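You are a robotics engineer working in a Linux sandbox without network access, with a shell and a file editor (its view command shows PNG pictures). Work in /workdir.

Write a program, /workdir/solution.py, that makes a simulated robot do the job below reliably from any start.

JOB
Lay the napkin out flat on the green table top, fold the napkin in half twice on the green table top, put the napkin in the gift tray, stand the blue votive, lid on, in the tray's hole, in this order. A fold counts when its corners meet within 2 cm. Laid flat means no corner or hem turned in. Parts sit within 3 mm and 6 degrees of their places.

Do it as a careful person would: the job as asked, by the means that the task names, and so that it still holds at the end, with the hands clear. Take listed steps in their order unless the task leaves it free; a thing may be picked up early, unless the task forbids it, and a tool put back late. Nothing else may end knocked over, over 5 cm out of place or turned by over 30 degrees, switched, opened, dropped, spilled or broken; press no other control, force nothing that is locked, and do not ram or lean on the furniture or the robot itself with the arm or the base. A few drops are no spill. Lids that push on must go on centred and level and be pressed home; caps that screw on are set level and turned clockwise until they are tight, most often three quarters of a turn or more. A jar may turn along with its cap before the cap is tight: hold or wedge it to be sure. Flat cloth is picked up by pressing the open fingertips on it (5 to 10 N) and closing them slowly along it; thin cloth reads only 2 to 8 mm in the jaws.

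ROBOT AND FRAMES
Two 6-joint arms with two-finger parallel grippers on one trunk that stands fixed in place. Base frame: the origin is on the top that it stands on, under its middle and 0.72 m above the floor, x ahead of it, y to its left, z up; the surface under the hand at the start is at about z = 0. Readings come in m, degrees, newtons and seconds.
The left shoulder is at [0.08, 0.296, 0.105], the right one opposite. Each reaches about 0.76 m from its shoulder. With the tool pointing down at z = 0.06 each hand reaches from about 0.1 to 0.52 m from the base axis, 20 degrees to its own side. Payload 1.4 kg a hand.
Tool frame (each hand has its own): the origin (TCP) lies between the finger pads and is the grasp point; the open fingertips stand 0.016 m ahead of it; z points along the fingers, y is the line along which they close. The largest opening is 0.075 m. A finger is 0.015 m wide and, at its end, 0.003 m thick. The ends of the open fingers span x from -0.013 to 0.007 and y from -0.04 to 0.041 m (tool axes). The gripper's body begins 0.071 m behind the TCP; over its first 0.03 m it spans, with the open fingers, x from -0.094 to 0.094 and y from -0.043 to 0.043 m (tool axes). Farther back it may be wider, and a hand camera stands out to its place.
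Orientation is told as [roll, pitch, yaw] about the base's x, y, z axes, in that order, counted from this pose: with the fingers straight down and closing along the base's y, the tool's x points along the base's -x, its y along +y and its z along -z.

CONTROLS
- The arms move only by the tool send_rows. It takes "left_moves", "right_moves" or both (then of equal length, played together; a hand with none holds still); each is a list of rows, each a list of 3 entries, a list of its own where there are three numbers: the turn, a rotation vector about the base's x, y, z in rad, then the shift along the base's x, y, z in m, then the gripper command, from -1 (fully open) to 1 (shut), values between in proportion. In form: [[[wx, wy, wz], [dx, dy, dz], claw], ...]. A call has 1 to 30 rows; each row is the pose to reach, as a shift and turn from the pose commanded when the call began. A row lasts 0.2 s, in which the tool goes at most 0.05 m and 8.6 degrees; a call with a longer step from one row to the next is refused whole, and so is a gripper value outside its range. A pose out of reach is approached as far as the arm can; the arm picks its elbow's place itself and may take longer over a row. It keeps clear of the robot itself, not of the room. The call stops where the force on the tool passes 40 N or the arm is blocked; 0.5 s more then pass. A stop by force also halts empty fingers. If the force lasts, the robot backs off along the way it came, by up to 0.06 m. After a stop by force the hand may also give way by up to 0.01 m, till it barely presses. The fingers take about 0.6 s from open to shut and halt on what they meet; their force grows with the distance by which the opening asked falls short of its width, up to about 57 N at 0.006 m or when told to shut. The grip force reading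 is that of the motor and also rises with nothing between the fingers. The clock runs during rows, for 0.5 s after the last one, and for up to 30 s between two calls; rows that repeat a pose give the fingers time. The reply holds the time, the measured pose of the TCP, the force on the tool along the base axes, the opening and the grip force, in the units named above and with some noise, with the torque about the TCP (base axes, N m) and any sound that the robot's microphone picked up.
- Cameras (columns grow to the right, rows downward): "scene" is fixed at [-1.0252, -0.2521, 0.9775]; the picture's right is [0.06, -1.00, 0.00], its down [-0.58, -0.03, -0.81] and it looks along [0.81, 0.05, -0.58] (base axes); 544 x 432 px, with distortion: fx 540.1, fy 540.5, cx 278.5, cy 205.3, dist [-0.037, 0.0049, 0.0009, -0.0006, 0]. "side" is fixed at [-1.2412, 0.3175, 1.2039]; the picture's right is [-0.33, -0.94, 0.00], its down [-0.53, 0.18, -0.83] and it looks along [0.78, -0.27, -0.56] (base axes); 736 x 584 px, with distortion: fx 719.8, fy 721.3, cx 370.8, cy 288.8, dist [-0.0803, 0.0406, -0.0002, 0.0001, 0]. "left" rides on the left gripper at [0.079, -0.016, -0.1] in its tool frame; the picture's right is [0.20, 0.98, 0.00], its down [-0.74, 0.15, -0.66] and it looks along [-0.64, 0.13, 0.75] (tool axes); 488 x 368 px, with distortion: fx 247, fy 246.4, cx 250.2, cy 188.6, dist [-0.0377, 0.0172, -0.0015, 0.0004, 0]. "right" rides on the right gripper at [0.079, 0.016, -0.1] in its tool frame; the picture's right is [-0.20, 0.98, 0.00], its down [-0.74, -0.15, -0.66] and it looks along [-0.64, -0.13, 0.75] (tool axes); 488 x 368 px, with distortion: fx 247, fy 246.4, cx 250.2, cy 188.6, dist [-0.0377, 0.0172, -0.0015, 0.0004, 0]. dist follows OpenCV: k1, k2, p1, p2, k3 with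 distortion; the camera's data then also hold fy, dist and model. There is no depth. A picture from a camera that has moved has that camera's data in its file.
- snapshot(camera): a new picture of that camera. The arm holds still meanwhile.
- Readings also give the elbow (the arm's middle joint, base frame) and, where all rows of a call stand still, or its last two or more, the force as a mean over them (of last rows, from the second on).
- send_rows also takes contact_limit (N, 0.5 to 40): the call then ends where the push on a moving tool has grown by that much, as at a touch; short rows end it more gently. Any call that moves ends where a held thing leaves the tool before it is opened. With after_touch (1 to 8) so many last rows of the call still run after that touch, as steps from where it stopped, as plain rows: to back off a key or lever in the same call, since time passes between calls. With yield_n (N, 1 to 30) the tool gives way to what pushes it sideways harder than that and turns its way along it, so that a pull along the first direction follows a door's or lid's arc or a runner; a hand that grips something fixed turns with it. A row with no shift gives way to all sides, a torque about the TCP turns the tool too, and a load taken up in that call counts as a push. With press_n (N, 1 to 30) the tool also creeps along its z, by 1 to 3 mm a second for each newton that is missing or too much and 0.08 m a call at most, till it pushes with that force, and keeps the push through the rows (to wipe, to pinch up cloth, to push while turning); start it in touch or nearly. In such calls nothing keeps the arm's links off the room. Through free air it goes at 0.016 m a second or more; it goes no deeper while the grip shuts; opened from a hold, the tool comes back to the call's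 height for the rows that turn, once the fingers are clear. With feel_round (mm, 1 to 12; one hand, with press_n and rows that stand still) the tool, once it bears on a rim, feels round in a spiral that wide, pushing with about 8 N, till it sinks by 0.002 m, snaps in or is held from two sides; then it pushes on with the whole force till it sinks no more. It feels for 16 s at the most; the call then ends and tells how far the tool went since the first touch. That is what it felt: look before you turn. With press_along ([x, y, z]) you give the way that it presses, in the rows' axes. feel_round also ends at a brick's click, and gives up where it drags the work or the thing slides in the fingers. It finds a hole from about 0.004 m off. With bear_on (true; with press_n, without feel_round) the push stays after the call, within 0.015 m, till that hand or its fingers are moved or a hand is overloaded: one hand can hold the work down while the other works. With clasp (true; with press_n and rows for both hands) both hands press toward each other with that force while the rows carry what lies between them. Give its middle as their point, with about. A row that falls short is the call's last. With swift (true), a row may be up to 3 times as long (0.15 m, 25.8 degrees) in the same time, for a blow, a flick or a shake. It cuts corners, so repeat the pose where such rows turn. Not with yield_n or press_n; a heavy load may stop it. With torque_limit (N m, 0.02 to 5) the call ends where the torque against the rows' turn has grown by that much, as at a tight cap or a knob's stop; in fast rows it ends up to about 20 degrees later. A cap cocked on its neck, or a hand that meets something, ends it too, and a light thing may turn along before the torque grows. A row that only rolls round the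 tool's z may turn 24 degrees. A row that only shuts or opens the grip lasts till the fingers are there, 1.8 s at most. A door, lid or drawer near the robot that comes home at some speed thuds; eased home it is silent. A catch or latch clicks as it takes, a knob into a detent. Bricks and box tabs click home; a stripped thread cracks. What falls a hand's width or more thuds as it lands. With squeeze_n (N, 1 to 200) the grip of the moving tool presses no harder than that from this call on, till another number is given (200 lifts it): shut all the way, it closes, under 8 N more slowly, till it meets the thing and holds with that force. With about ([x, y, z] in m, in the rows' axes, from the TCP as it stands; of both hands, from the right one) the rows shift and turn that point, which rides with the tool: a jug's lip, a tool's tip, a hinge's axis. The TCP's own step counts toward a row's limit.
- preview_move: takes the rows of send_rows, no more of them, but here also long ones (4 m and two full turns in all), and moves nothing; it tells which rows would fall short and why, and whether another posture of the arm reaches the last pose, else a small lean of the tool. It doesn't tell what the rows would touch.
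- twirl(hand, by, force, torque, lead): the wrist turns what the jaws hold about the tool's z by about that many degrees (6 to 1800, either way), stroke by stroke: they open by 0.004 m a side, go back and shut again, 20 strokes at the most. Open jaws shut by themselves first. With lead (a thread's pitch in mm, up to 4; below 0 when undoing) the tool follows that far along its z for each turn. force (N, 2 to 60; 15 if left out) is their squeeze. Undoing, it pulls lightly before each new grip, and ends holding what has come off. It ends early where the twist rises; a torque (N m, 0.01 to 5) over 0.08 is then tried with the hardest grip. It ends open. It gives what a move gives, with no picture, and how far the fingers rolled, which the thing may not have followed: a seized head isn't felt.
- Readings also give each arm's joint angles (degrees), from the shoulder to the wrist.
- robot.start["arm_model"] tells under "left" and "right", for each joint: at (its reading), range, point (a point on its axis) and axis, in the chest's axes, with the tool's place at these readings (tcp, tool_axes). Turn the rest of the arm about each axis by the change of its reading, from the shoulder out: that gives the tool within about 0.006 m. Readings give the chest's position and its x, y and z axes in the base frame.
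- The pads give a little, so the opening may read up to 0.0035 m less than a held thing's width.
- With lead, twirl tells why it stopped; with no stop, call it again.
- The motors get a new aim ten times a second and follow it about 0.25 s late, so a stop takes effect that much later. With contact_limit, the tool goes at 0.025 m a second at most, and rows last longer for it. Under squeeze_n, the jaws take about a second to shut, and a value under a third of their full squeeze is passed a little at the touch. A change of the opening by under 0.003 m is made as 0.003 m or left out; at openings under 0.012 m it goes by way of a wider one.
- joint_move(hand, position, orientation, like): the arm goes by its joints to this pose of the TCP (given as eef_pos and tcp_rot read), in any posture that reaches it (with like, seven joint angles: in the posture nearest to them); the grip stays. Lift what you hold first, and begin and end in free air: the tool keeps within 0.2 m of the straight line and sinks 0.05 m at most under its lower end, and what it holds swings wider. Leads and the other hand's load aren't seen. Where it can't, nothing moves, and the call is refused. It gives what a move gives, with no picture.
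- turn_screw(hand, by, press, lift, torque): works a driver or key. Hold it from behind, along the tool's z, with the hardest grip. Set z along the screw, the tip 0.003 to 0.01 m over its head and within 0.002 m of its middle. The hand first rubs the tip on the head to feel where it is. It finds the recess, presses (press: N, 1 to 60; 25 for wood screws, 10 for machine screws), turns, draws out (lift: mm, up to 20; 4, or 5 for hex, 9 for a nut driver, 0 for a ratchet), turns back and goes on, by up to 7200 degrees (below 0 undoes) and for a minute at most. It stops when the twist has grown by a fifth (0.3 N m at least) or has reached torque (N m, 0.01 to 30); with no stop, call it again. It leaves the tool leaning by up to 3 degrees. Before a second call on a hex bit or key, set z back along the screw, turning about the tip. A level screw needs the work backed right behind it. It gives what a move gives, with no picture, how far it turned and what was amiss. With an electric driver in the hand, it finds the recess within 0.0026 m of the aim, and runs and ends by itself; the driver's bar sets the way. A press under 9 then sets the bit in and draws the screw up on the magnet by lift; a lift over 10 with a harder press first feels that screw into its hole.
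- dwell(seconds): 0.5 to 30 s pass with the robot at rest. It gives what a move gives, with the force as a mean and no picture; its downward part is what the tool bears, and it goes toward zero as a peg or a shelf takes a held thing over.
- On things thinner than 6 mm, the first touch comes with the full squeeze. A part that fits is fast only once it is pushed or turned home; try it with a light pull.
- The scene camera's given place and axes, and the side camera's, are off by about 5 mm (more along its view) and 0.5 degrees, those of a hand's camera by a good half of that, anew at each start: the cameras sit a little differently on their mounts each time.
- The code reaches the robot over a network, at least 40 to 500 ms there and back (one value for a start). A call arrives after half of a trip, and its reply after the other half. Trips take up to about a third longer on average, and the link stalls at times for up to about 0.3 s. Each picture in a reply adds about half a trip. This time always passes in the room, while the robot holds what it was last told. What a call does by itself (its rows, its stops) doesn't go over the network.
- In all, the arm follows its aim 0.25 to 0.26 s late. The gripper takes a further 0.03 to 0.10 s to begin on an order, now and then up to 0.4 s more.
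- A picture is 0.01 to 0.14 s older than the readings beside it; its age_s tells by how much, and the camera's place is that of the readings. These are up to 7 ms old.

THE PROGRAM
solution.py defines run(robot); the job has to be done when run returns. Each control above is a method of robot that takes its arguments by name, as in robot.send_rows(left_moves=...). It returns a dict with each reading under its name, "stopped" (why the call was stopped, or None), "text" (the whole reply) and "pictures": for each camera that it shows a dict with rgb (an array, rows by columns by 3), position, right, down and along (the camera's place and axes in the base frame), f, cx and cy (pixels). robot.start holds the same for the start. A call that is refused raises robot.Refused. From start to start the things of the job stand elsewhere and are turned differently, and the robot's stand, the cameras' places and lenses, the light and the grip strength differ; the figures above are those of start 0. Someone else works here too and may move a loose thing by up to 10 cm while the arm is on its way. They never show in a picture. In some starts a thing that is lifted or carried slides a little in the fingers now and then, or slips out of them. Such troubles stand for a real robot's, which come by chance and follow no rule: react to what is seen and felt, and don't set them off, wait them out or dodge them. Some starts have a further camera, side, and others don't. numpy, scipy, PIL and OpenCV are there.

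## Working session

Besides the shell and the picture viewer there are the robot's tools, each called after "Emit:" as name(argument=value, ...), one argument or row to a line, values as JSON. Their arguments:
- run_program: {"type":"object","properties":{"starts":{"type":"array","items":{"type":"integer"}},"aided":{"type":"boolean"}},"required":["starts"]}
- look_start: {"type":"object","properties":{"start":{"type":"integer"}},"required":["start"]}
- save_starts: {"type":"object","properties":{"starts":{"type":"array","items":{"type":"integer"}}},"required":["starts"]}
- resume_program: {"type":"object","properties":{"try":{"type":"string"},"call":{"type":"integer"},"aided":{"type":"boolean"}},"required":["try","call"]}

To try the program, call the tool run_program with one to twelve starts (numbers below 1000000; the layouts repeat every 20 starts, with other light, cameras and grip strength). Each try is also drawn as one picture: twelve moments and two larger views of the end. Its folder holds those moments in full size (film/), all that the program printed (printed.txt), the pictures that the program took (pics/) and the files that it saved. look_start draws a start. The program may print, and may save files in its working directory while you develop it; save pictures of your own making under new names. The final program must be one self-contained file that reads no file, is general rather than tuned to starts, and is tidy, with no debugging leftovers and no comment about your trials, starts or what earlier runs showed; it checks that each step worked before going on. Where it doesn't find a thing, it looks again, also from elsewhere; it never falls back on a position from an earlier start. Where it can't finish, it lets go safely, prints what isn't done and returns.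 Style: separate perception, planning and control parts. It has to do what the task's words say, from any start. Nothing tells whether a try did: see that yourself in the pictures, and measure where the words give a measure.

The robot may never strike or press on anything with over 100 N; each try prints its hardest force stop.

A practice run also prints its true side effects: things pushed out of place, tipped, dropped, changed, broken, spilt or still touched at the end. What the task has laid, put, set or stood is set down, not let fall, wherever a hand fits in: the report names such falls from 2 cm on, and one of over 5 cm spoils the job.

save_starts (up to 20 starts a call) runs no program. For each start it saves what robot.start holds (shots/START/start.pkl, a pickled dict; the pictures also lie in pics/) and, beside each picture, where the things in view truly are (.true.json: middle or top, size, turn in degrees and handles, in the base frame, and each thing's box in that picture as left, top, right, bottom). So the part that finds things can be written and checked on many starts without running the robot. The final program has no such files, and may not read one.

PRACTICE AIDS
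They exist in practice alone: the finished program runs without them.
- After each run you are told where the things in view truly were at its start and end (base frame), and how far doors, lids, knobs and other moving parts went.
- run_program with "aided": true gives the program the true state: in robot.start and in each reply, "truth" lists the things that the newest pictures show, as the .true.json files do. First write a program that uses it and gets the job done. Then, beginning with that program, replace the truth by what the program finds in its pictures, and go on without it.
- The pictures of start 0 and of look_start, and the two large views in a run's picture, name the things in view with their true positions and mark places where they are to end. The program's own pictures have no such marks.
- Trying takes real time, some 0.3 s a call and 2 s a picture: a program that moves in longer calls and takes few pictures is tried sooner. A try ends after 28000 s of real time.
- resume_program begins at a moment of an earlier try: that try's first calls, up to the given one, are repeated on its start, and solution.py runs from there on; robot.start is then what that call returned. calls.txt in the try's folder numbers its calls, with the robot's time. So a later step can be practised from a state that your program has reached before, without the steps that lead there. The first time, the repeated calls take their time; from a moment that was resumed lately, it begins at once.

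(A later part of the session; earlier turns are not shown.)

```bash
cd /workdir; cat src/k_flatplan.py src/i_cloth.py
```

```text
class Lay:
    """A way to lay the cloth down: the held edge runs along y through `point`, with that share of it on the first
    hold's side, and the rest trails from it away from the robot (`trail` 1) or toward it (-1)."""

    def __init__(self, point, share, trail, worth=1.0):
        self.point, self.share, self.trail, self.worth = np.array(point), share, trail, worth
        self.line, self.hands = -trail * np.pi / 2, HANDS[::trail]

    def places(self, width):
        return [self.point + (s - self.share) * width * heading(self.line) for s in (0, 1)]


NEAR_LAY, FAR_LAY = Lay([0.064, 0.0], 0.5, 1), Lay([0.34, 0.0], 0.5, -1, 0.6)       # between the mast and the sill
HEAP_LAY = Lay([0.315, 0.0], 0.5, -1, 0.6)
CORNER_LAYS = Lay([0.064, 0.125], 0, 1), Lay([0.064, -0.125], 1, 1)       # the side at the held corner stays in reach


class Spread:
    """Two holds on one edge, the cloth lying to the left of the way from the first to the second. They are at most
    `widest` apart on the cloth, and `whole` if they are surely the edge's ends. `promise` tells what spreading them will do."""

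    def __init__(self, holds, widest, promise, lays, whole=False):
        self.holds, self.widest, self.promise, self.lays, self.whole = holds, widest, promise, lays, whole
        self.carry = self.lay = None

    def plan(self, arms):
        """Chooses how to lay the cloth down and how to hold it; returns the worth of that."""
        line, best = bearing(self.holds[1].point - self.holds[0].point), 0.0
        for lay in self.lays:
            swing = wrap(lay.line - line)
            if abs(swing) < np.radians(115) and lay.worth > best:
                goals = [hold.moved(place, swing + wrap(line + back - hold.line))
                         for hold, place, back in zip(self.holds, lay.places(self.widest), (0.0, np.pi))]
                carry = Carry(arms, dict(zip(lay.hands, self.holds)), dict(zip(lay.hands, goals)))
                worth = lay.worth / (1 + 0.02 * carry.cost + (carry.cost / 10) ** 3)
                if worth > best:
                    best, self.carry, self.lay = worth, carry, lay
        return self.promise * best

    def region(self):
        """Points all over where the cloth will lie."""
        first, second = self.lay.places(min(self.widest, SIDE) + 0.04)
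        return np.array([at_height(first + (second - first) * a + [self.lay.trail * SIDE * b, 0.0], 0.0)
                         for a in np.linspace(0, 1, 5) for b in np.linspace(0, 1, 5) if a in (0, 1) or b in (0, 0.5, 1)])


class Hang:
    """The way of the two hands that hold a spread, from their `aims` on the table up and down again."""

    FARTHEST = 0.38        # hanging cloth stays in front of the sill
    SWEEP = 0.018          # the hands land moving toward each other, so that the corners beside them trail outward

    def __init__(self, spread, arms, aims):
        self.arms, self.carry, self.trail = arms, spread.carry, np.array([spread.lay.trail, 0.0])
        self.points, self.yaws = {h: aims[h][0] for h in HANDS}, {h: yaw_of(aims[h][1]) for h in HANDS}
        left, right = (self.carry.lay[h].place + self.carry.lay[h].gather for h in HANDS)
        self.taken, self.laid, self.end = (self.points["left"] - self.points["right"])[:2], left - right, (left + right) / 2
        self.widest = np.linalg.norm(self.laid) + 0.028
        self.gap = min(np.linalg.norm(self.taken), self.widest)
        self.top = 0.31 if spread.whole else 0.33       # a corner may hang lower than a side is long
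        self.over = np.array([0.21, self.end[1]])

    def stage(self, centre, z, gap=None, done=1.0):
        """The hands that share of the way through their turn; one that would be too far swings round the other."""
        gap = gap or self.gap
        across = gap * heading(bearing(self.taken) + done * wrap(bearing(self.laid) - bearing(self.taken)))
        places = {h: centre + SIGN[h] * across / 2 for h in HANDS}
        near, far = sorted(HANDS, key=lambda h: places[h][0])
        places[near][0] = np.clip(places[near][0], 0.07, self.FARTHEST)
        ahead = min(abs(across[0]), self.FARTHEST - places[near][0])
        places[far] = places[near] + [ahead, SIGN[far] * np.sign(across[1]) * np.sqrt(gap ** 2 - ahead ** 2)]
        back = wrap(bearing(places["left"] - places["right"]) - bearing(across))
        return {h: Move.easy(self.arms[h], at_height(places[h], z), self.yaws[h] + done * self.carry.turns[h] + back) for h in HANDS}

    def lift(self):
        middle = (self.points["left"] + self.points["right"])[:2] / 2
        return [{h: Move(self.points[h] + UP * 0.04) for h in HANDS}, self.stage((2 * middle + self.over) / 3, 0.15, done=0.35),
                self.stage((middle + 2 * self.over) / 3, 0.24, done=0.7), self.stage(self.over, self.top)]

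    def stretched(self):
        return self.stage(self.over, self.top, self.widest)

    def shake(self):
        return [self.stage(self.over + [x, 0.0], self.top + z) for x, z in [(0.04, 0.02), (-0.04, 0.0)] * 3]

    def ready(self):
        return self.stage(np.array([0.228 if self.trail[0] > 0 else 0.07, self.end[1]]), self.top)

    def lay(self):
        """Stages and speeds. Toward the wall the hem is tossed out under the sill, so that it is drawn back taut."""
        if self.trail[0] > 0:
            way = [(0.36, self.top, 0.34), (0.36, self.top - 0.005, 0.17), (0.355, 0.09 + self.top / 2, 0.4)]
        else:
            way = [(0.036, self.top - 0.025, 0.1), (0.08, self.top - 0.06, 0.17)]
        way.append((self.end[0] + 0.044 * self.trail[0], 0.035, 0.17))
        stages = [(self.stage(np.array([x, self.end[1]]), z), speed) for x, z, speed in way]
        for run, z, sweep in ((0.02, 0.022, 0.0), (0.004, 0.011, 0.55 * self.SWEEP), (0.0, 0.006, self.SWEEP)):
            centre, half = self.end + run * self.trail, (self.gap / 2 - sweep) * unit(self.laid)
            stages.append(({h: Move(tip_over(centre + SIGN[h] * half, z, p.axes), p.axes) for h, p in self.carry.lay.items()}, 0.17))
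        return stages

    def releases(self):
        """The pinches to undo at the end, which also takes back the sweep."""
        return {h: Pinch(p.place, p.axes, p.opening, p.gather - 0.75 * SIGN[h] * self.SWEEP * unit(self.laid))
                for h, p in self.carry.lay.items()}


def hold_at_end(napkin, point, line):
    """A hold where the outline comes to an end, be that a corner or not."""
    points = napkin.points[:, :2]
    return Hold(point, bearing(points[np.linalg.norm(points - point, axis=1) < 0.05].mean(0) - point), line, care=1.0)


def outermost(napkin, direction, line):
    """A hold at the end of the cloth that lies farthest in that direction."""
    return hold_at_end(napkin, napkin.points[np.argmax(napkin.points[:, :2] @ heading(direction)), :2], line)


def corner_spreads(napkin, corners):
    """Spreads by two corners that may be neighbours: they lay the napkin out."""
    for a, b in itertools.permutations(corners, 2):
        apart, line = np.linalg.norm(b.point - a.point), bearing(b.point - a.point)
        holds = Hold.at_corner(a, 0), Hold.at_corner(b, 1)
        askew = max(abs(wrap(holds[0].line - line)), abs(wrap(holds[1].line - line - np.pi)))
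        if not 0.22 < apart < SIDE + 0.02 or askew > np.radians(55):
            continue
        off = np.linalg.norm(napkin.edge_from(a, 0) - b.point, axis=1)
        length = max(np.argmin(off) * TopView.CELL, apart) if off.min(initial=1.0) < 0.01 else max(apart, SIDE - 0.03)
        agree = napkin.squarish or (a.hemmed_side, b.hemmed_side) == ((0, 1) if a.hem == b.hem else (1, 0))
        promise = (a.score * b.score) ** 0.33 * np.interp(SIDE - length, [0.0, 0.035, 0.09], [1.7, 1.1, 0.6])
        promise *= (1.0 if agree else 0.7) * napkin.edge_likeness(a.point, b.point) / (1 + 0.3 * askew)
        yield Spread(holds, SIDE, promise, [NEAR_LAY, FAR_LAY], agree and length > SIDE - 0.03)


def edge_spreads(napkin, corners):
    """Spreads by a corner and the far end of one of its edges: they bare the edge on its other side."""
    for corner, side in itertools.product(corners, (0, 1)):
        edge, sense = napkin.edge_from(corner, side), 1 - 2 * side
        end = max(edge, key=lambda point: point @ heading(bearing(corner.sides[side]) + 0.1 * sense), default=corner.point)
        apart, line = np.linalg.norm(end - corner.point), bearing(end - corner.point)
        bend = sense * wrap(line - bearing(corner.sides[side]))
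        if apart > 0.21 and np.radians(-20) < bend < np.radians(36):
            holds = Hold.at_corner(corner, side), hold_at_end(napkin, end, line + np.pi)
            promise = corner.score ** 0.6 * np.interp(apart, [0.21, 0.28], [0.6, 0.9]) * (1 - (bend / np.radians(55)) ** 2)
            promise *= napkin.edge_likeness(*(corner.point, end)[::sense]) * (0.6 if napkin.squarish else 1.0)
            yield Spread(holds[::sense], SIDE + 0.005, promise, [CORNER_LAYS[side], FAR_LAY])


def blind_spreads(napkin):
    """Spreads by the two ends of a heap: a corner then hangs lowest, and comes to lie open toward the robot."""
    for line in np.radians([90, 70, 110, 50, 130, 30, 150]):
        holds = outermost(napkin, line + np.pi, line), outermost(napkin, line, line + np.pi)
        apart = np.linalg.norm(holds[1].point - holds[0].point)
        if apart > 0.19:
            promise = (0.4 + 0.5 * min(apart, SIDE)) * np.interp(napkin.area / SIDE ** 2, [0.4, 0.7], [1.0, 0.5])
            yield Spread(holds, SIDE + 0.05, promise, [HEAP_LAY])


def best_spread(napkin, arms, tried):
    """The most promising spread that the arms can make, or None. The pairs of points in `tried` have been of little use."""
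    heaped = napkin.area < 0.31 * SIDE ** 2
    corners = [c for c in (napkin.square_corners() if napkin.squarish else napkin.corners()) if c.score > (0.9 if heaped else 0.15)][:6]
    spreads = [*corner_spreads(napkin, corners), *edge_spreads(napkin, corners), *blind_spreads(napkin)]
    for spread in spreads:
        points = [hold.point for hold in spread.holds]
        spread.promise *= 0.6 ** sum(cdist(points, pair).min(1).max() < 0.05 for pair in tried)
    best, best_worth = None, 0.08
    for spread in sorted(spreads, key=lambda s: -s.promise):
        if spread.promise > best_worth:
            worth = spread.plan(arms)
            if worth > best_worth:
                best, best_worth = spread, worth
    return best


def best_streak(napkin, arms, tried):
    """The hand and the pinch for picking the cloth up by one end, or None."""
    options = []
    for direction, (hand, arm) in itertools.product(YAWS[::3], arms.items()):
        hold = outermost(napkin, direction, direction + np.pi)
        grips = Grips(arm, hold)
        if len(grips.q):
            stale = sum(cdist([hold.point], pair).min() < 0.05 for pair in tried)
            outlying = np.linalg.norm(hold.point - napkin.points[:, :2].mean(0))
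            options.append((0.2 * grips.costs[0] + stale - 5 * outlying, hand, hold.pinch(grips.axes[0])))
    return min(options, key=lambda option: option[0])[1:] if options else None
SIDE, LAYER = 0.312, 0.0022              # the napkin, and how thick a layer of it lies
STRIPE_PERIOD, STRIPE_WIDTH = 0.039, 0.0097


class TopView:
    """A picture laid onto a level plane, one cell a millimetre; x runs along the columns."""

    CELL = 0.001

    def __init__(self, view, centre, reach, z=0.001):
        self.view, self.z = view, z
        self.origin = np.asarray(centre[:2], float) - reach
        steps = np.arange(0, 2 * reach, self.CELL)
        self.points = np.dstack(np.meshgrid(steps + self.origin[0], steps + self.origin[1], [z]))
        self.pixels = view.project(self.points).astype(np.float32)
        self.seen = view.shows(self.pixels)
        self.red = self.layer(view.colours.red)

    def layer(self, image):
        return cv2.remap(image, self.pixels, None, cv2.INTER_LINEAR)

    def at(self, layer, xy):
        return sample_at(layer.astype(np.float32, copy=False), (np.asarray(xy) - self.origin) / self.CELL)

    def outline(self, mask):
        """The mask's outer contours, anticlockwise, with points a millimetre apart."""
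        loops = []
        for contour in cv2.findContours(mask.astype(np.uint8), cv2.RETR_EXTERNAL, cv2.CHAIN_APPROX_NONE)[0]:
            if len(contour) > 40:
                points = ndimage.gaussian_filter1d(contour[::-1, 0] * self.CELL + self.origin, 1.2, axis=0, mode="wrap")
                arc = np.r_[0, np.cumsum(np.linalg.norm(np.diff(points, axis=0), axis=1))]
                even = np.arange(0, arc[-1], self.CELL)
                loops.append(np.c_[np.interp(even, arc, points[:, 0]), np.interp(even, arc, points[:, 1])])
        return loops


class Corner:
    """A pointed place of the cloth's outline. `sides` are the directions of its two edges, the
    cloth lying to the left of the first; `score` tells how much it looks like a corner of the napkin."""

    def __init__(self, point, sides, score, hem=None, hemmed_side=None, eye=None):
        self.point, self.sides, self.score = point, sides, score
        self.hem, self.hemmed_side = hem, hemmed_side     # white hem or not; the side that the stripes run along
        self.eye = eye

    @property
    def inward(self):
        return unit(self.sides.sum(0))


class ClothView(TopView):
    """The napkin in one picture."""

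    def __init__(self, view, centre, reach, open_table, z=0.001):
        super().__init__(view, centre, reach, z)
        self.seen &= open_table(self.points, view.place)
        self._mend_clipping()
        orange = (self.layer(view.colours.orange.astype(np.float32)) > 0.5) & self.seen
        orange = cv2.morphologyEx(orange.astype(np.uint8), cv2.MORPH_OPEN, np.ones((3, 3), np.uint8))
        near = cv2.distanceTransform(1 - orange, cv2.DIST_L2, 3) < 0.016 / self.CELL
        self.cloth = ndimage.binary_opening((self.red > 0.135) & near & self.seen, iterations=2)
        self.table = self.seen & (self.red < 0.135)
        self.area = self.cloth.sum() * self.CELL ** 2

    def _mend_clipping(self):
        """Where the picture clips, white stripes lose their hue, and glare on the table looks like them."""
        level = self.layer(self.view.colours.brightest)
        disc = cv2.getStructuringElement(cv2.MORPH_ELLIPSE, (17, 17))
        glare = cv2.morphologyEx(((level > 226) & (self.red < 0.3)).astype(np.uint8), cv2.MORPH_OPEN, disc)
        glare = ndimage.binary_dilation(glare, iterations=6) & (self.red < 0.3)
        self.red = np.where(glare, 0.0, np.maximum(self.red, 0.25 * np.clip((level - 226) / 20, 0, 1))).astype(np.float32)

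    def grain(self):
        """The stripes' direction, as complex numbers with four times its angle, so that along and across are alike."""
        slope = sum(ndimage.gaussian_filter(self.red, 1.5, order) * part for order, part in (((0, 1), 1), ((1, 0), 1j)))
        return slope ** 4 / (np.abs(slope) ** 2 + 1e-12) * ndimage.binary_erosion(self.cloth, iterations=6)

    def edge_line(self, points):
        """A point and the direction of the line through a piece of outline, and how far the piece strays from it."""
        along = unit(points[-1] - points[0])
        outward, steps = np.array([along[1], -along[0]]), np.arange(-0.005, 0.0041, 0.0005)
        points = points + half_way(self.at(self.red, points[:, None] + steps[:, None] * outward), steps)[:, None] * outward
        middle = points.mean(0)
        direction = np.linalg.svd(points - middle, full_matrices=False)[2][0]
        direction *= np.sign(direction @ along)
        return middle, direction, float(np.std((points - middle) @ left_of(direction)))

    def corners(self):
        found = []
        for loop in self.outline(self.cloth):
            ahead, behind = np.roll(loop, -11, 0) - loop, np.roll(loop, 11, 0) - loop
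            angle = (np.arctan2(behind[:, 1], behind[:, 0]) - np.arctan2(ahead[:, 1], ahead[:, 0])) % (2 * np.pi)
            for i in np.nonzero((angle == ndimage.minimum_filter1d(angle, 21, mode="wrap")) & (angle < np.radians(135)))[0]:
                around = np.roll(loop, 30 - i, 0)[:61]
                outside = loop[i] + 0.006 * np.array([heading(a) for a in np.linspace(0, 6.28, 12)])
                if len(around) == 61 and self.at(self.seen, outside).min() > 0.5:
                    found.append(self._judge(around))
        return sorted(found, key=lambda c: -c.score)

    def _judge(self, around):
        """The corner at the middle of 61 points of outline."""
        (a, first, stray_a), (b, second, stray_b) = self.edge_line(around[35:50]), self.edge_line(around[11:26])
        sides, apex = np.array([first, -second]), around[30]
        angle = (bearing(sides[1]) - bearing(sides[0])) % (2 * np.pi)
        point = apex
        if np.radians(50) < angle < np.radians(140):
            point = crossing(a, first, b, second)
        blunt = max((apex - point) @ unit(sides.sum(0)) - 0.003, 0.0)
        if blunt > 0.003:
            point = apex
        steps = np.arange(0.003, 0.046, 0.0015)
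        u, v = np.meshgrid(steps, steps, indexing="ij")
        patch = point + u[..., None] * sides[0] + v[..., None] * sides[1]
        red = self.at(self.red, patch)
        whiteness = np.clip((np.percentile(red, 75) * 0.93 - red) / 0.36, 0, 1)
        weight = np.exp(-(u * u + v * v) / (2 * 0.02 ** 2)) * self.at(self.seen, patch)
        missing = np.average(red < 0.135, weights=weight + 1e-9)
        fits = []
        for hemmed_side, depth in enumerate((v, u)):
            for hem in (True, False):
                phase = wrap((depth if hem else -depth) - STRIPE_WIDTH / 2, STRIPE_PERIOD)
                phase = np.where(hem | (depth > STRIPE_WIDTH), phase, 1.0)
                white = np.clip((STRIPE_WIDTH / 2 - np.abs(phase)) / 0.004 + 0.5, 0, 1)
                fits.append((np.average(np.abs(white - whiteness), weights=weight + 1e-9), hem, hemmed_side))
        misfit, hem, hemmed_side = min(fits)
        faults = np.array([(angle - np.pi / 2) / np.radians(14), blunt / 0.002, max(stray_a, stray_b) / 0.0009,
                           misfit / 0.2, missing / 0.2])
        corner = Corner(point, sides, float(1 / (1 + 0.25 * faults @ faults) ** 2), hem, hemmed_side, self.view.place)
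        corner.faults = faults
        return corner


class ClothMap:
    """The napkin as several pictures show it together."""

    def __init__(self, centre, reach, open_table):
        self.centre, self.reach, self.open_table = centre, reach, open_table
        self.views = []

    def add(self, view):
        latest = ClothView(view, self.centre, self.reach, self.open_table)
        self.views.append(latest)
        self.table = np.any([v.table for v in self.views], axis=0)
        self.cloth = np.any([v.cloth for v in self.views], axis=0) & ~self.table
        if self.cloth.any():
            self.cloth &= largest_part(ndimage.binary_dilation(self.cloth, iterations=25))
        self.points = latest.points[self.cloth]
        self.area = self.cloth.sum() * latest.CELL ** 2

    def unseen_rim(self):
        """Points next to the cloth that no picture has shown yet."""
        grid = self.views[0]
        rim = ndimage.binary_dilation(self.cloth, iterations=10) & ~np.any([v.seen for v in self.views], axis=0)
        points = grid.points[rim]
        return points[self.open_table(points, np.array([0.2, 0.0, 1.0]))]

    def corners(self):
        """All pictures' corners, best first, each only once."""
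        kept = []
        for corner in sorted((c for v in self.views for c in v.corners()), key=lambda c: -c.score):
            if all(np.linalg.norm(corner.point - k.point) > 0.014 for k in kept):
                kept.append(corner)
        return kept

    @property
    def squarish(self):
        return self.area > 0.68 * SIDE ** 2 and self.rectangle()[1] > 0.78

    def square_corners(self):
        """The four corners of a napkin that lies nearly open, judged also by how well they fill out its quadrangle."""
        box, points, seen, found = self.quadrangle(), self.points[:, :2], self.corners(), []
        for i, vertex in enumerate(box):
            sides = np.array([unit(box[(i + 1) % 4] - vertex), unit(box[i - 1] - vertex)])
            depth = (points - vertex) @ unit(sides.sum(0))
            tip = points[depth < depth.min() + 0.002].mean(0)
            fill = 1 / (1 + (max(depth.min(), 0.0) / 0.012) ** 2)
            near = [c for c in seen if np.linalg.norm(c.point - tip) < 0.014 or c.score > 0.5 and np.linalg.norm(c.point - vertex) < 0.07]
            if near and near[0].score > 0.5:
                found.append(near[0])
            else:
                found.append(Corner(tip, sides, fill * (0.5 + 0.6 * (near[0].score if near else 0.0))))
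        return found

    def edge_likeness(self, start, end):
        """From 0 to 1: whether the cloth lies to the left of that line, with its stripes along or across it."""
        along = unit(end - start)
        share, depth = ((self.views[0].points[..., :2] - start) @ direction for direction in (along, left_of(along)))
        band = self.cloth & (depth > 0.0) & (depth < 0.05) & (share > 0.0) & (share < np.linalg.norm(end - start))
        grain = np.concatenate([view.grain()[band] for view in self.views])
        square = np.real(grain.sum() * np.exp(-4j * bearing(along))) / (np.abs(grain).sum() + 1e-9)
        return np.interp(square, [-0.5, 0.3], [0.4, 1.0]) * np.mean(depth[self.cloth] > -0.02) ** 1.5

    def edge_from(self, corner, side):
        """The outline from a corner on, along one of its sides, for as long as it leads away from it."""
        loops = self.views[0].outline(self.cloth)
        if not loops:
            return np.zeros((0, 2))
        loop = min(loops, key=lambda points: np.linalg.norm(points - corner.point, axis=1).min())[::1 - 2 * side]
        points = np.roll(loop, -np.argmin(np.linalg.norm(loop - corner.point, axis=1)), 0)[:340]
        distance = np.linalg.norm(points - corner.point, axis=1)
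        astray = np.nonzero((np.maximum.accumulate(distance) > distance + 0.006)
                            | (distance < 0.8 * np.arange(len(points)) * TopView.CELL - 0.012))[0]
        return points[:astray[0]] if len(astray) else points

    def has_moved(self, view, tolerance):
        """Whether a new picture shows bare table well inside the cloth's outline."""
        inside = cv2.distanceTransform(self.cloth.astype(np.uint8), cv2.DIST_L2, 3) > tolerance / TopView.CELL
        seen = ClothView(view, self.centre, self.reach, self.open_table)
        steep = np.linalg.norm(seen.points - view.place, axis=-1) < 1.7 * view.place[2]
        return np.sum(inside & steep & seen.table) > 300

    def rectangle(self):
        """The smallest rectangle round the cloth: its corners, anticlockwise, and the share that the cloth fills."""
        box = cv2.boxPoints(cv2.minAreaRect(self.points[:, :2].astype(np.float32) * 1000)).astype(float) / 1000
        box = box[np.argsort([bearing(p - box.mean(0)) for p in box])]
        return box, self.area / np.prod(np.linalg.norm(box[1:3] - box[:2], axis=1) + TopView.CELL)

    def side_points(self, start, end):
        """Points of the outline near that side of the rectangle as the pictures show them, and how much each is to be trusted."""
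        outward, depths = -left_of(unit(end - start)), np.arange(-0.004, 0.04, 0.001)
        thickness, steps = LAYER * min(SIDE ** 2 / self.area, 4), np.arange(-0.005, 0.0041, 0.0005)
        points, weights = [], []
        for station, view in itertools.product(np.linspace(start, end, 36)[3:-3], self.views):
            inside = view.at(self.cloth, station - depths[:, None] * outward) > 0.5
            line = station + (np.arange(0.012, -0.008, -0.001) - depths[np.argmax(inside)])[:, None] * outward
            cloth = view.at(view.cloth, line) > 0.5
            if inside.any() and cloth.any() and not cloth[0] and view.at(view.seen, line[3:]).min() > 0.5:
                edge = line[np.argmax(cloth)]
                slant = (edge - view.view.place[:2]) @ outward / view.view.place[2]
                shift = half_way(view.at(view.red, edge + steps[:, None] * outward)[None], steps)[0]
                points.append(edge + (shift - thickness * max(slant, 0.0)) * outward)
                weights.append(1 / (1 + (slant / 0.25) ** 2) ** 2)
        return np.array(points), np.array(weights)

    def side_line(self, start, end):
        """A point and the direction of the line along the outline near that side of the rectangle."""
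        along, (points, weights) = unit(end - start), self.side_points(start, end)
        if len(points) < 8:
            return start, along
        run, depth, misses = (points - start) @ along, (points - start) @ left_of(along), 0.0
        for _ in range(6):
            slope, offset = np.polyfit(run, depth, 1, w=np.sqrt(weights / np.hypot(misses, 0.001)))
            misses = depth - slope * run - offset
        return start + offset * left_of(along), unit(along + slope * left_of(along))

    def quadrangle(self):
        """Where the lines along the cloth's four sides meet: near right, far right, far left, near left."""
        box = self.rectangle()[0]
        lines = [self.side_line(start, end) for start, end in zip(box, np.roll(box, -1, 0))]
        return np.array([crossing(*lines[i - 1], *lines[i]) for i in range(4)])

    def lies_neat(self, folds):
        """Whether the outline is that of the napkin lying flat with all its corners out, or with so many true folds."""
        size = SIDE * np.array([(1, 1), (0.5, 1), (0.5, 0.5)][folds])
        if not 0.9 < self.area / size.prod() < 1.25:
            return False
        box = self.quadrangle()
        sides = np.linalg.norm(box - np.roll(box, -1, 0), axis=1).reshape(2, 2)
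        if np.abs(sides - size).max() > (0.016, 0.018, 0.02)[folds]:
            return False
        corners = [c.point for c in self.corners() if c.score > 0.15]
        return folds > 0 or self.area > 0.92 * SIDE ** 2 and len(corners) >= 4 and cdist(box, corners).min(1).max() < 0.016
```

```bash
cd /workdir; cat lib/dev.py
```

```text
import pickle, glob, numpy as np, builtins, time, copy
for f in sorted(glob.glob('/workdir/src/[a-y]_*.py')): exec(compile(open(f).read(),f,'exec'))
np.set_printoptions(precision=3,suppress=True,linewidth=170)
S0=pickle.load(open('/workdir/shots/0/start.pkl','rb'));MODEL=S0['arm_model']
R=np.radians
def log(*a,**k):
    with open('log.txt','a') as f: builtins.print(*a,file=f,**k)
def slim(r): return {k:v for k,v in r.items() if k not in('pictures','text','arm_model','truth')}
class DevEyes(Eyes):
    """saves every prepared view"""
    def __init__(s,m,start): s.shots=[];s.tag='start';s.truth=start.get('truth');super().__init__(m,start)
    def picture(s,c):
        r=s.motion.robot.snapshot(camera=c);s.truth=r.get('truth');return s._prepare(c,r['pictures'][c])
    def _prepare(s,c,p):
        v=super()._prepare(c,p)
        rec=dict(cam=c,tag=s.tag,pic=p,truth=s.truth,state=slim(s.motion.reply),place=v.place,axes=v.axes,free=np.packbits(v.free),tint=v.colours.tint)
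        with open('shots.pkl','ab') as f: pickle.dump(rec,f)
        v.index=len(s.shots);s.shots.append(1);return v
    def nap(s):
        for t in s.truth or []:
            if t['name']=='napkin':return t
def load_shots(run):
    out=[]
    with open(f'/workdir/runs/{run}/shots.pkl','rb') as f:
        while True:
            try: out.append(pickle.load(f))
            except EOFError: break
    return out[0] if isinstance(out[0],list) else out
def view_of(s):
    v=View(s['pic'])
    if 'place' in s:
        v.place,v.axes=s['place'],s['axes'];v.free=np.unpackbits(s['free'])[:v.free.size].reshape(v.free.shape)>0
    v.colours=Colours(v,s.get('tint'));return v
def truth_of(s,name='napkin'):
    for t in s['truth'] or []:
        if t['name']==name and 'centre' in t:return t
def say(m,h,tag=''):
    L=m.reply;log(tag,h,L['clock'],'aim',m.aim(h)[0],'tip',m.tip(h)[0],'F',L[h+'_force'],'open',L[h+'_opening'],L[h+'_gripper_force'],(L['stopped'] or '')[:70])
```

```bash
cd /workdir/runs; for s in 120 121 122 123 124 125; do d=081_start$s; echo $d $(tail -1 $d/log.txt) $(stat -c '%y' $d/log.txt | cut -c12-19) $(stat -c '%y' $d/calls.txt | cut -c12-19) pics $(ls $d/pics/*.png | wc -l) calls $(wc -l < $d/calls.txt); done; ls 081_start120; stat -c '%y %n' 081_start120/pics/00[0-3]* | head -4; for s in 120 122 125; do ls -t --time-style=full-iso -l 081_start$s/pics | sed -n '2p;$p' | cut -c30-; done
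```

```text
081_start120 END 0 t597 #258 00:13:41 00:00:00 pics 101 calls 258
081_start121 END 0 t411 #254 00:08:25 00:00:00 pics 96 calls 254
081_start122 END 0 t214 #208 23:54:12 00:00:00 pics 81 calls 208
081_start123 END 0 t472 #245 00:11:20 00:00:00 pics 93 calls 245
081_start124 END 0 t236 #210 23:51:19 00:00:00 pics 83 calls 210
081_start125 END 0 t504 #221 00:08:16 00:00:00 pics 86 calls 221
calib.pkl
calls.txt
film
film.png
log.txt
pics
printed.txt
shots.pkl
solution.py
1970-01-01 00:00:00.000000000 +0000 081_start120/pics/000_left.json
1970-01-01 00:00:00.000000000 +0000 081_start120/pics/000_left.png
1970-01-01 00:00:00.000000000 +0000 081_start120/pics/000_right.json
1970-01-01 00:00:00.000000000 +0000 081_start120/pics/000_right.png
77 1970-01-01 00:00:00.000000000 +0000 000_left.json
55 1970-01-01 00:00:00.000000000 +0000 295_right.png
78 1970-01-01 00:00:00.000000000 +0000 000_left.json
82 1970-01-01 00:00:00.000000000 +0000 228_left.png
78 1970-01-01 00:00:00.000000000 +0000 000_left.json
43 1970-01-01 00:00:00.000000000 +0000 252_left.png
```

```bash
cd /workdir; cat src/h_eyes.py src/e_viewplan.py; cat lib/fake.py /tmp/w/plan2.py
```

```text
class Eyes:
    """Takes pictures and hands them on with true camera poses, colours and the robot masked out."""

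    def __init__(self, motion, start):
        self.motion = motion
        self.tints = {}
        self.scene = self._prepare("scene", start["pictures"]["scene"])
        extent = table_extent(self.scene, self.scene.colours)
        self.room = Room(extent[1] - 0.02, [arm.chain.foot for arm in motion.arms.values()])
        self.cameras = {}
        for hand, arm in motion.arms.items():
            arm.room = self.room
            self.cameras[hand] = HandCamera(View(start["pictures"][hand]), *arm.chain.pose(motion.read_joints(hand)))
        self.calibration = Calibration(motion.arms, self.cameras, extent)
        for hand in HANDS:
            self._prepare(hand, start["pictures"][hand])

    def _prepare(self, camera, picture):
        view, motion = View(picture), self.motion
        if camera in HANDS:
            opening = float(motion.reading(camera, "opening"))
            view.free = self.cameras[camera].free_pixels(opening)
        view.colours = Colours(view, self.tints.get(camera, self.tints.get("scene")))
        self.tints[camera] = view.colours.tint
        if camera in HANDS:
            q = self.calibration.joints_of(camera, motion.read_joints(camera), view)
            self.calibration.add_picture(camera, q, opening, view, view.colours)
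            if len(self.calibration.sightings) > 2:
                self.room.table_back = self.calibration.extent[1]
        for hand, arm in motion.arms.items():
            seen = arm.chain.ball_link < (3 if hand == camera else 6)
            view.cover_balls(arm.chain.state(motion.joints(hand), arm.base)[4][seen], arm.chain.ball_radius[seen])
        return view

    def picture(self, camera):
        return self._prepare(camera, self.motion.robot.snapshot(camera=camera)["pictures"][camera])

    def look(self, targets, **wishes):
        """Takes each hand to where it sees its targets well, and returns their views."""
        motion = self.motion
        postures = {h: motion.aimed_joints(h) for h in HANDS}
        for hand, points in targets.items():
            neighbour = motion.arms[OTHER[hand]].balls(postures[OTHER[hand]])
            postures[hand] = best_lookout(motion.arms[hand], self.cameras[hand], points, motion.joints(hand), neighbour, **wishes)
        motion.travel({h: postures[h] for h in targets}, FULL_OPENING)
        return [self.picture(h) for h in targets]

    def open_table(self, points, eye):
        """Which points lie on the table, and are not hidden from `eye` by the mast or the arms' feet."""
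        x, y = points[..., 0], points[..., 1]
        x0, x1, y0, y1 = self.calibration.extent
        free = (x > x0 + 0.005) & (x < x1 - 0.005) & (y > y0 + 0.005) & (y < y1 - 0.005)
        for arm in self.motion.arms.values():
            free &= (np.abs(x - arm.chain.foot[0]) > 0.039) | (np.abs(y - arm.chain.foot[1]) > 0.104)
        for z in (0.0, 0.02, 0.04):
            shadow = eye[:2] * z / (z - eye[2])
            free &= np.hypot(x - shadow[0], y - shadow[1]) > (Room.MAST_FOOT_RADIUS + 0.003) * eye[2] / (eye[2] - z)
        return free
def disc_points(centre, radius, z=0.0):
    ring = [np.asarray(centre[:2]) + r * heading(a) for r, n in ((radius, 12), (radius / 2, 6))
            for a in np.linspace(0, 2 * np.pi, n, endpoint=False)]
    return np.array([at_height(p, z) for p in ring + [centre]])


def best_lookout(arm, camera, targets, q_now, neighbour, lowest=0.10, sharp=900.0):
    """Joint angles from which the hand's camera sees most of `targets`, large and from above.
    `neighbour` holds the other arm's balls, which may also block the sight;
    `sharp` is the resolution in pixels a metre beyond which nothing is gained."""
    chain, view = arm.chain, camera.model
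    free = camera.free_pixels(FULL_OPENING, margin=9).astype(np.uint8)
    free[[0, -1]], free[:, [0, -1]] = 0, 0
    room = cv2.distanceTransform(free, cv2.DIST_L2, 3) - cv2.distanceTransform(1 - free, cv2.DIST_L2, 3)
    mount_place, mount_axes = camera.mount()

    def worth(q):
        position, axes = chain.pose(q)
        position = position + arm.base
        place = position + axes @ mount_place
        sight = targets - place[:, None]
        pixels = view.pixels(sight @ axes @ mount_axes.T)
        index = np.clip(np.rint(pixels).astype(int), 0, view.size - 1)
        inside = room[index[..., 1], index[..., 0]] - np.abs(pixels - index).sum(-1)
        distance = np.linalg.norm(sight, axis=2)
        steep = np.clip(-sight[..., 2] / distance, 0, 1)
        quality = np.minimum(view.lens[0, 0] * steep / distance / sharp, 1.0) ** 0.6 * steep
        reach = np.einsum("nbk,ntk->nbt", neighbour - place[:, None], sight / distance[..., None])
        aside = np.sum((neighbour - place[:, None]) ** 2, -1)[..., None] - reach ** 2
        blocked = np.any((aside < chain.ball_radius[:, None] ** 2) & (reach > 0) & (reach < distance[:, None]), axis=1)
        value = np.mean(quality * ~blocked * np.clip(inside / 14, 0, 1) + 0.001 * np.minimum(inside, 0).clip(-200), 1)
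        low = np.minimum((position + axes @ TIP)[:, 2] - 0.04 * np.abs(axes[:, 2, 1]), place[:, 2] - 0.03)
        tight = np.maximum.reduce([0.015 - arm.clearance(q, neighbour), lowest - low,
                                   0.1 * (axes[:, 2, 2] + 0.45), np.zeros(len(q))])
        return value - 20 * tight - 0.02 * np.abs(q - q_now).max(1)

    random = np.random.default_rng(0)
    low, high = arm.limits()
    low, high = low + 0.03, high - 0.03
    middle = arm.guess(targets.mean(0)) + np.radians([0, -10, -15, 0, 0, 0])
    pool = np.clip(middle + random.normal(size=(2500, 6)) * np.radians([30, 25, 25, 20, 25, 70]), low, high)
    for spread in (14, 9, 6, 4, 2.5, 1.5):
        best = pool[np.argsort(-worth(pool))[:16]]
        scatter = random.normal(size=(480, 6)) * np.radians(spread) * [0.7, 0.7, 0.7, 1, 1, 2]
        pool = np.vstack([best, np.clip(np.repeat(best, 30, 0) + scatter, low, high)])
    return pool[np.argmax(worth(pool))]
"""kinematic stand-in for the robot: checks rows and returns saved pictures"""
from dev import *
class Fake:
    class Refused(Exception):pass
    def __init__(s,n=0):
        s.start=pickle.load(open(f'/workdir/shots/{n}/start.pkl','rb'));s.m=Motion(s,MODEL);s.r=slim(s.start);s.q={h:s.m.read_joints(h) for h in HANDS};s.worst=1
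        s.cams={h:HandCamera(View(s.start['pictures'][h]),*s.m.arms[h].chain.pose(s.q[h])) for h in HANDS}
        for a in s.m.arms.values():a.room=Room(3,[])if 0 else Room(3,[np.array([5,5.])])
    def send_rows(s,left_moves=None,right_moves=None,**o):
        for h,rows in(('left',left_moves),('right',right_moves)):
            if not rows:continue
            a=s.m.arms[h];p0,r0=a.chain.pose(s.q[h]);pp,pr=p0,r0;assert len(rows)<=30
            for w,d,c in rows:
                p,r=p0+d,turn(w)@r0;k=3 if o.get('swift') else 1;assert np.linalg.norm(p-pp)<.05*k and np.linalg.norm(turn_vector(r@pr.T))<R(8.6)*k;pp,pr=p,r
                for _ in range(8):
                    pos,ax,pts,sp,_b=a.chain.state(s.q[h]);J=np.vstack([np.cross(sp,pos-pts).T,sp.T]);s.q[h]=s.q[h]+np.linalg.lstsq(J,np.r_[p-pos,turn_vector(r@ax.T)],rcond=1e-3)[0]
                if 'contact_limit' in o and a.tip(s.q[h])[0][2]<.003:break
            s.r[h+'_eef_pos']=list(a.chain.pose(s.q[h])[0]);s.r[h+'_joint angles']=list(np.insert(np.degrees(s.q[h]),2,0));s.r[h+'_opening']=max((1-c)/2*.075,.0015)
        s.r['clock']=round(s.r['clock']+.2*len(left_moves or right_moves)+.7,1);s.r['text']='';s.r['stopped']='touch' if 'contact_limit' in o else None
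        return dict(s.r)
    def snapshot(s,camera):
        p=dict(s.start['pictures'][camera])
        if camera in HANDS:
            pos,ax=s.m.arms[camera].chain.pose(s.q[camera]);c=s.cams[camera];p['position']=pos+ax@c.place;p['right'],p['down'],p['along']=c.axes@ax.T
            v=View(p);u=np.dstack(np.meshgrid(np.arange(488.),np.arange(368.)));P=v.on_level(u.reshape(-1,2)).reshape(368,488,3)
            img=np.zeros((368,488,3),np.uint8)+np.uint8([150,140,135]);img[(P[...,0]>-.052)&(P[...,0]<.446)&(P[...,1]>-1.005)&(P[...,1]<.366)]=[140,158,138]
            cen,ang=s.napkin;Q=(P[...,:2]-cen)@np.array([heading(ang),heading(ang+np.pi/2)]).T+.15;ins=np.all((Q>0)&(Q<.3),-1)
            img[ins]=[200,105,80];img[ins&(Q[...,0]%.0375<.0094)]=[225,205,190];p['rgb']=cv2.GaussianBlur(img,(0,0),.8)
        return dict(pictures={camera:p})
    napkin=(np.array([.207,0]),.0)
def verbose(m):
    old=m.go
    def go(goals,speed=.18,least_rows=1,**o):
        P,miss=m.plan(goals,speed,least_rows)
        if miss>.004:
            print('MISS',round(miss,3))
            for i in range(0,len(next(iter(P.values()))) if miss>.012 else 0,3):
                print('  ',*[f"{h[0]} {m.arms[h].tip(P[h][i][0])[0]} {np.degrees(P[h][i][0]).round()} {m.arms[h].clearance(P[h][i][0],m.arms[OTHER[h]].balls(P[OTHER[h]][i][0]) if OTHER[h] in P else m.balls(OTHER[h])):.3f}" for h in P])
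        return old(goals,speed,least_rows,**o)
    m.go=go
import sys;sys.path.insert(0,'/tmp/w')
from plan import *
open('log.txt','w')
J=fresh();m,H=J.motion,J.hands
def rect(c,a,l,w):return np.array([np.array(c)+sx*w/2*heading(a)+sy*l/2*heading(a+np.pi/2) for sx,sy in((-1,-1),(1,-1),(1,1),(-1,1))])
def room():return m.arms[L].room_beside(m.aimed_joints(L),m.balls(Rr))
def th(r,st,**k):
    log('   at',*[f"{h[0]} {mm(m.aim(h)[0])} dev {np.degrees(np.linalg.norm(turn_vector(st[-1][h].axes@m.aim(h)[1].T))):.0f}" for h in HANDS],'room %.3f'%room())
wrapm(H,'through',th)
wrapm(H,'pinch',lambda r,ps,*a:log('   dev',[np.degrees(turn_vector(p.axes.T@m.aim(h)[1])).round(1) for h,p in ps.items()],'room %.3f'%room()))
old=m.play
def play(P,**o):
    if o.get('swift'):
        for i in range(len(P[L])):log('     ',*[f"{mm(m.arms[h].tip(P[h][i][0])[0])} {np.degrees(P[h][i][0]).round().astype(int)}" for h in P],round(m.arms[L].room_beside(P[L][i][0],m.arms[Rr].balls(P[Rr][i][0])),3))
    return old(P,**o)
m.play=play
for da,dx in ((0,0),(.06,.02)):
    H.fold(first_fold(rect([.22,0],da,.32,.315)),True)
    J.eyes.look({h:disc_points([.22,SIGN[h]*.08],.1) for h in HANDS})
    H.fold(second_fold(rect([.212+dx,0],da/2,.322,.16)),True)
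    J.eyes.look({h:disc_points([.22,SIGN[h]*.08],.1) for h in HANDS})
print(open('log.txt').read())
```

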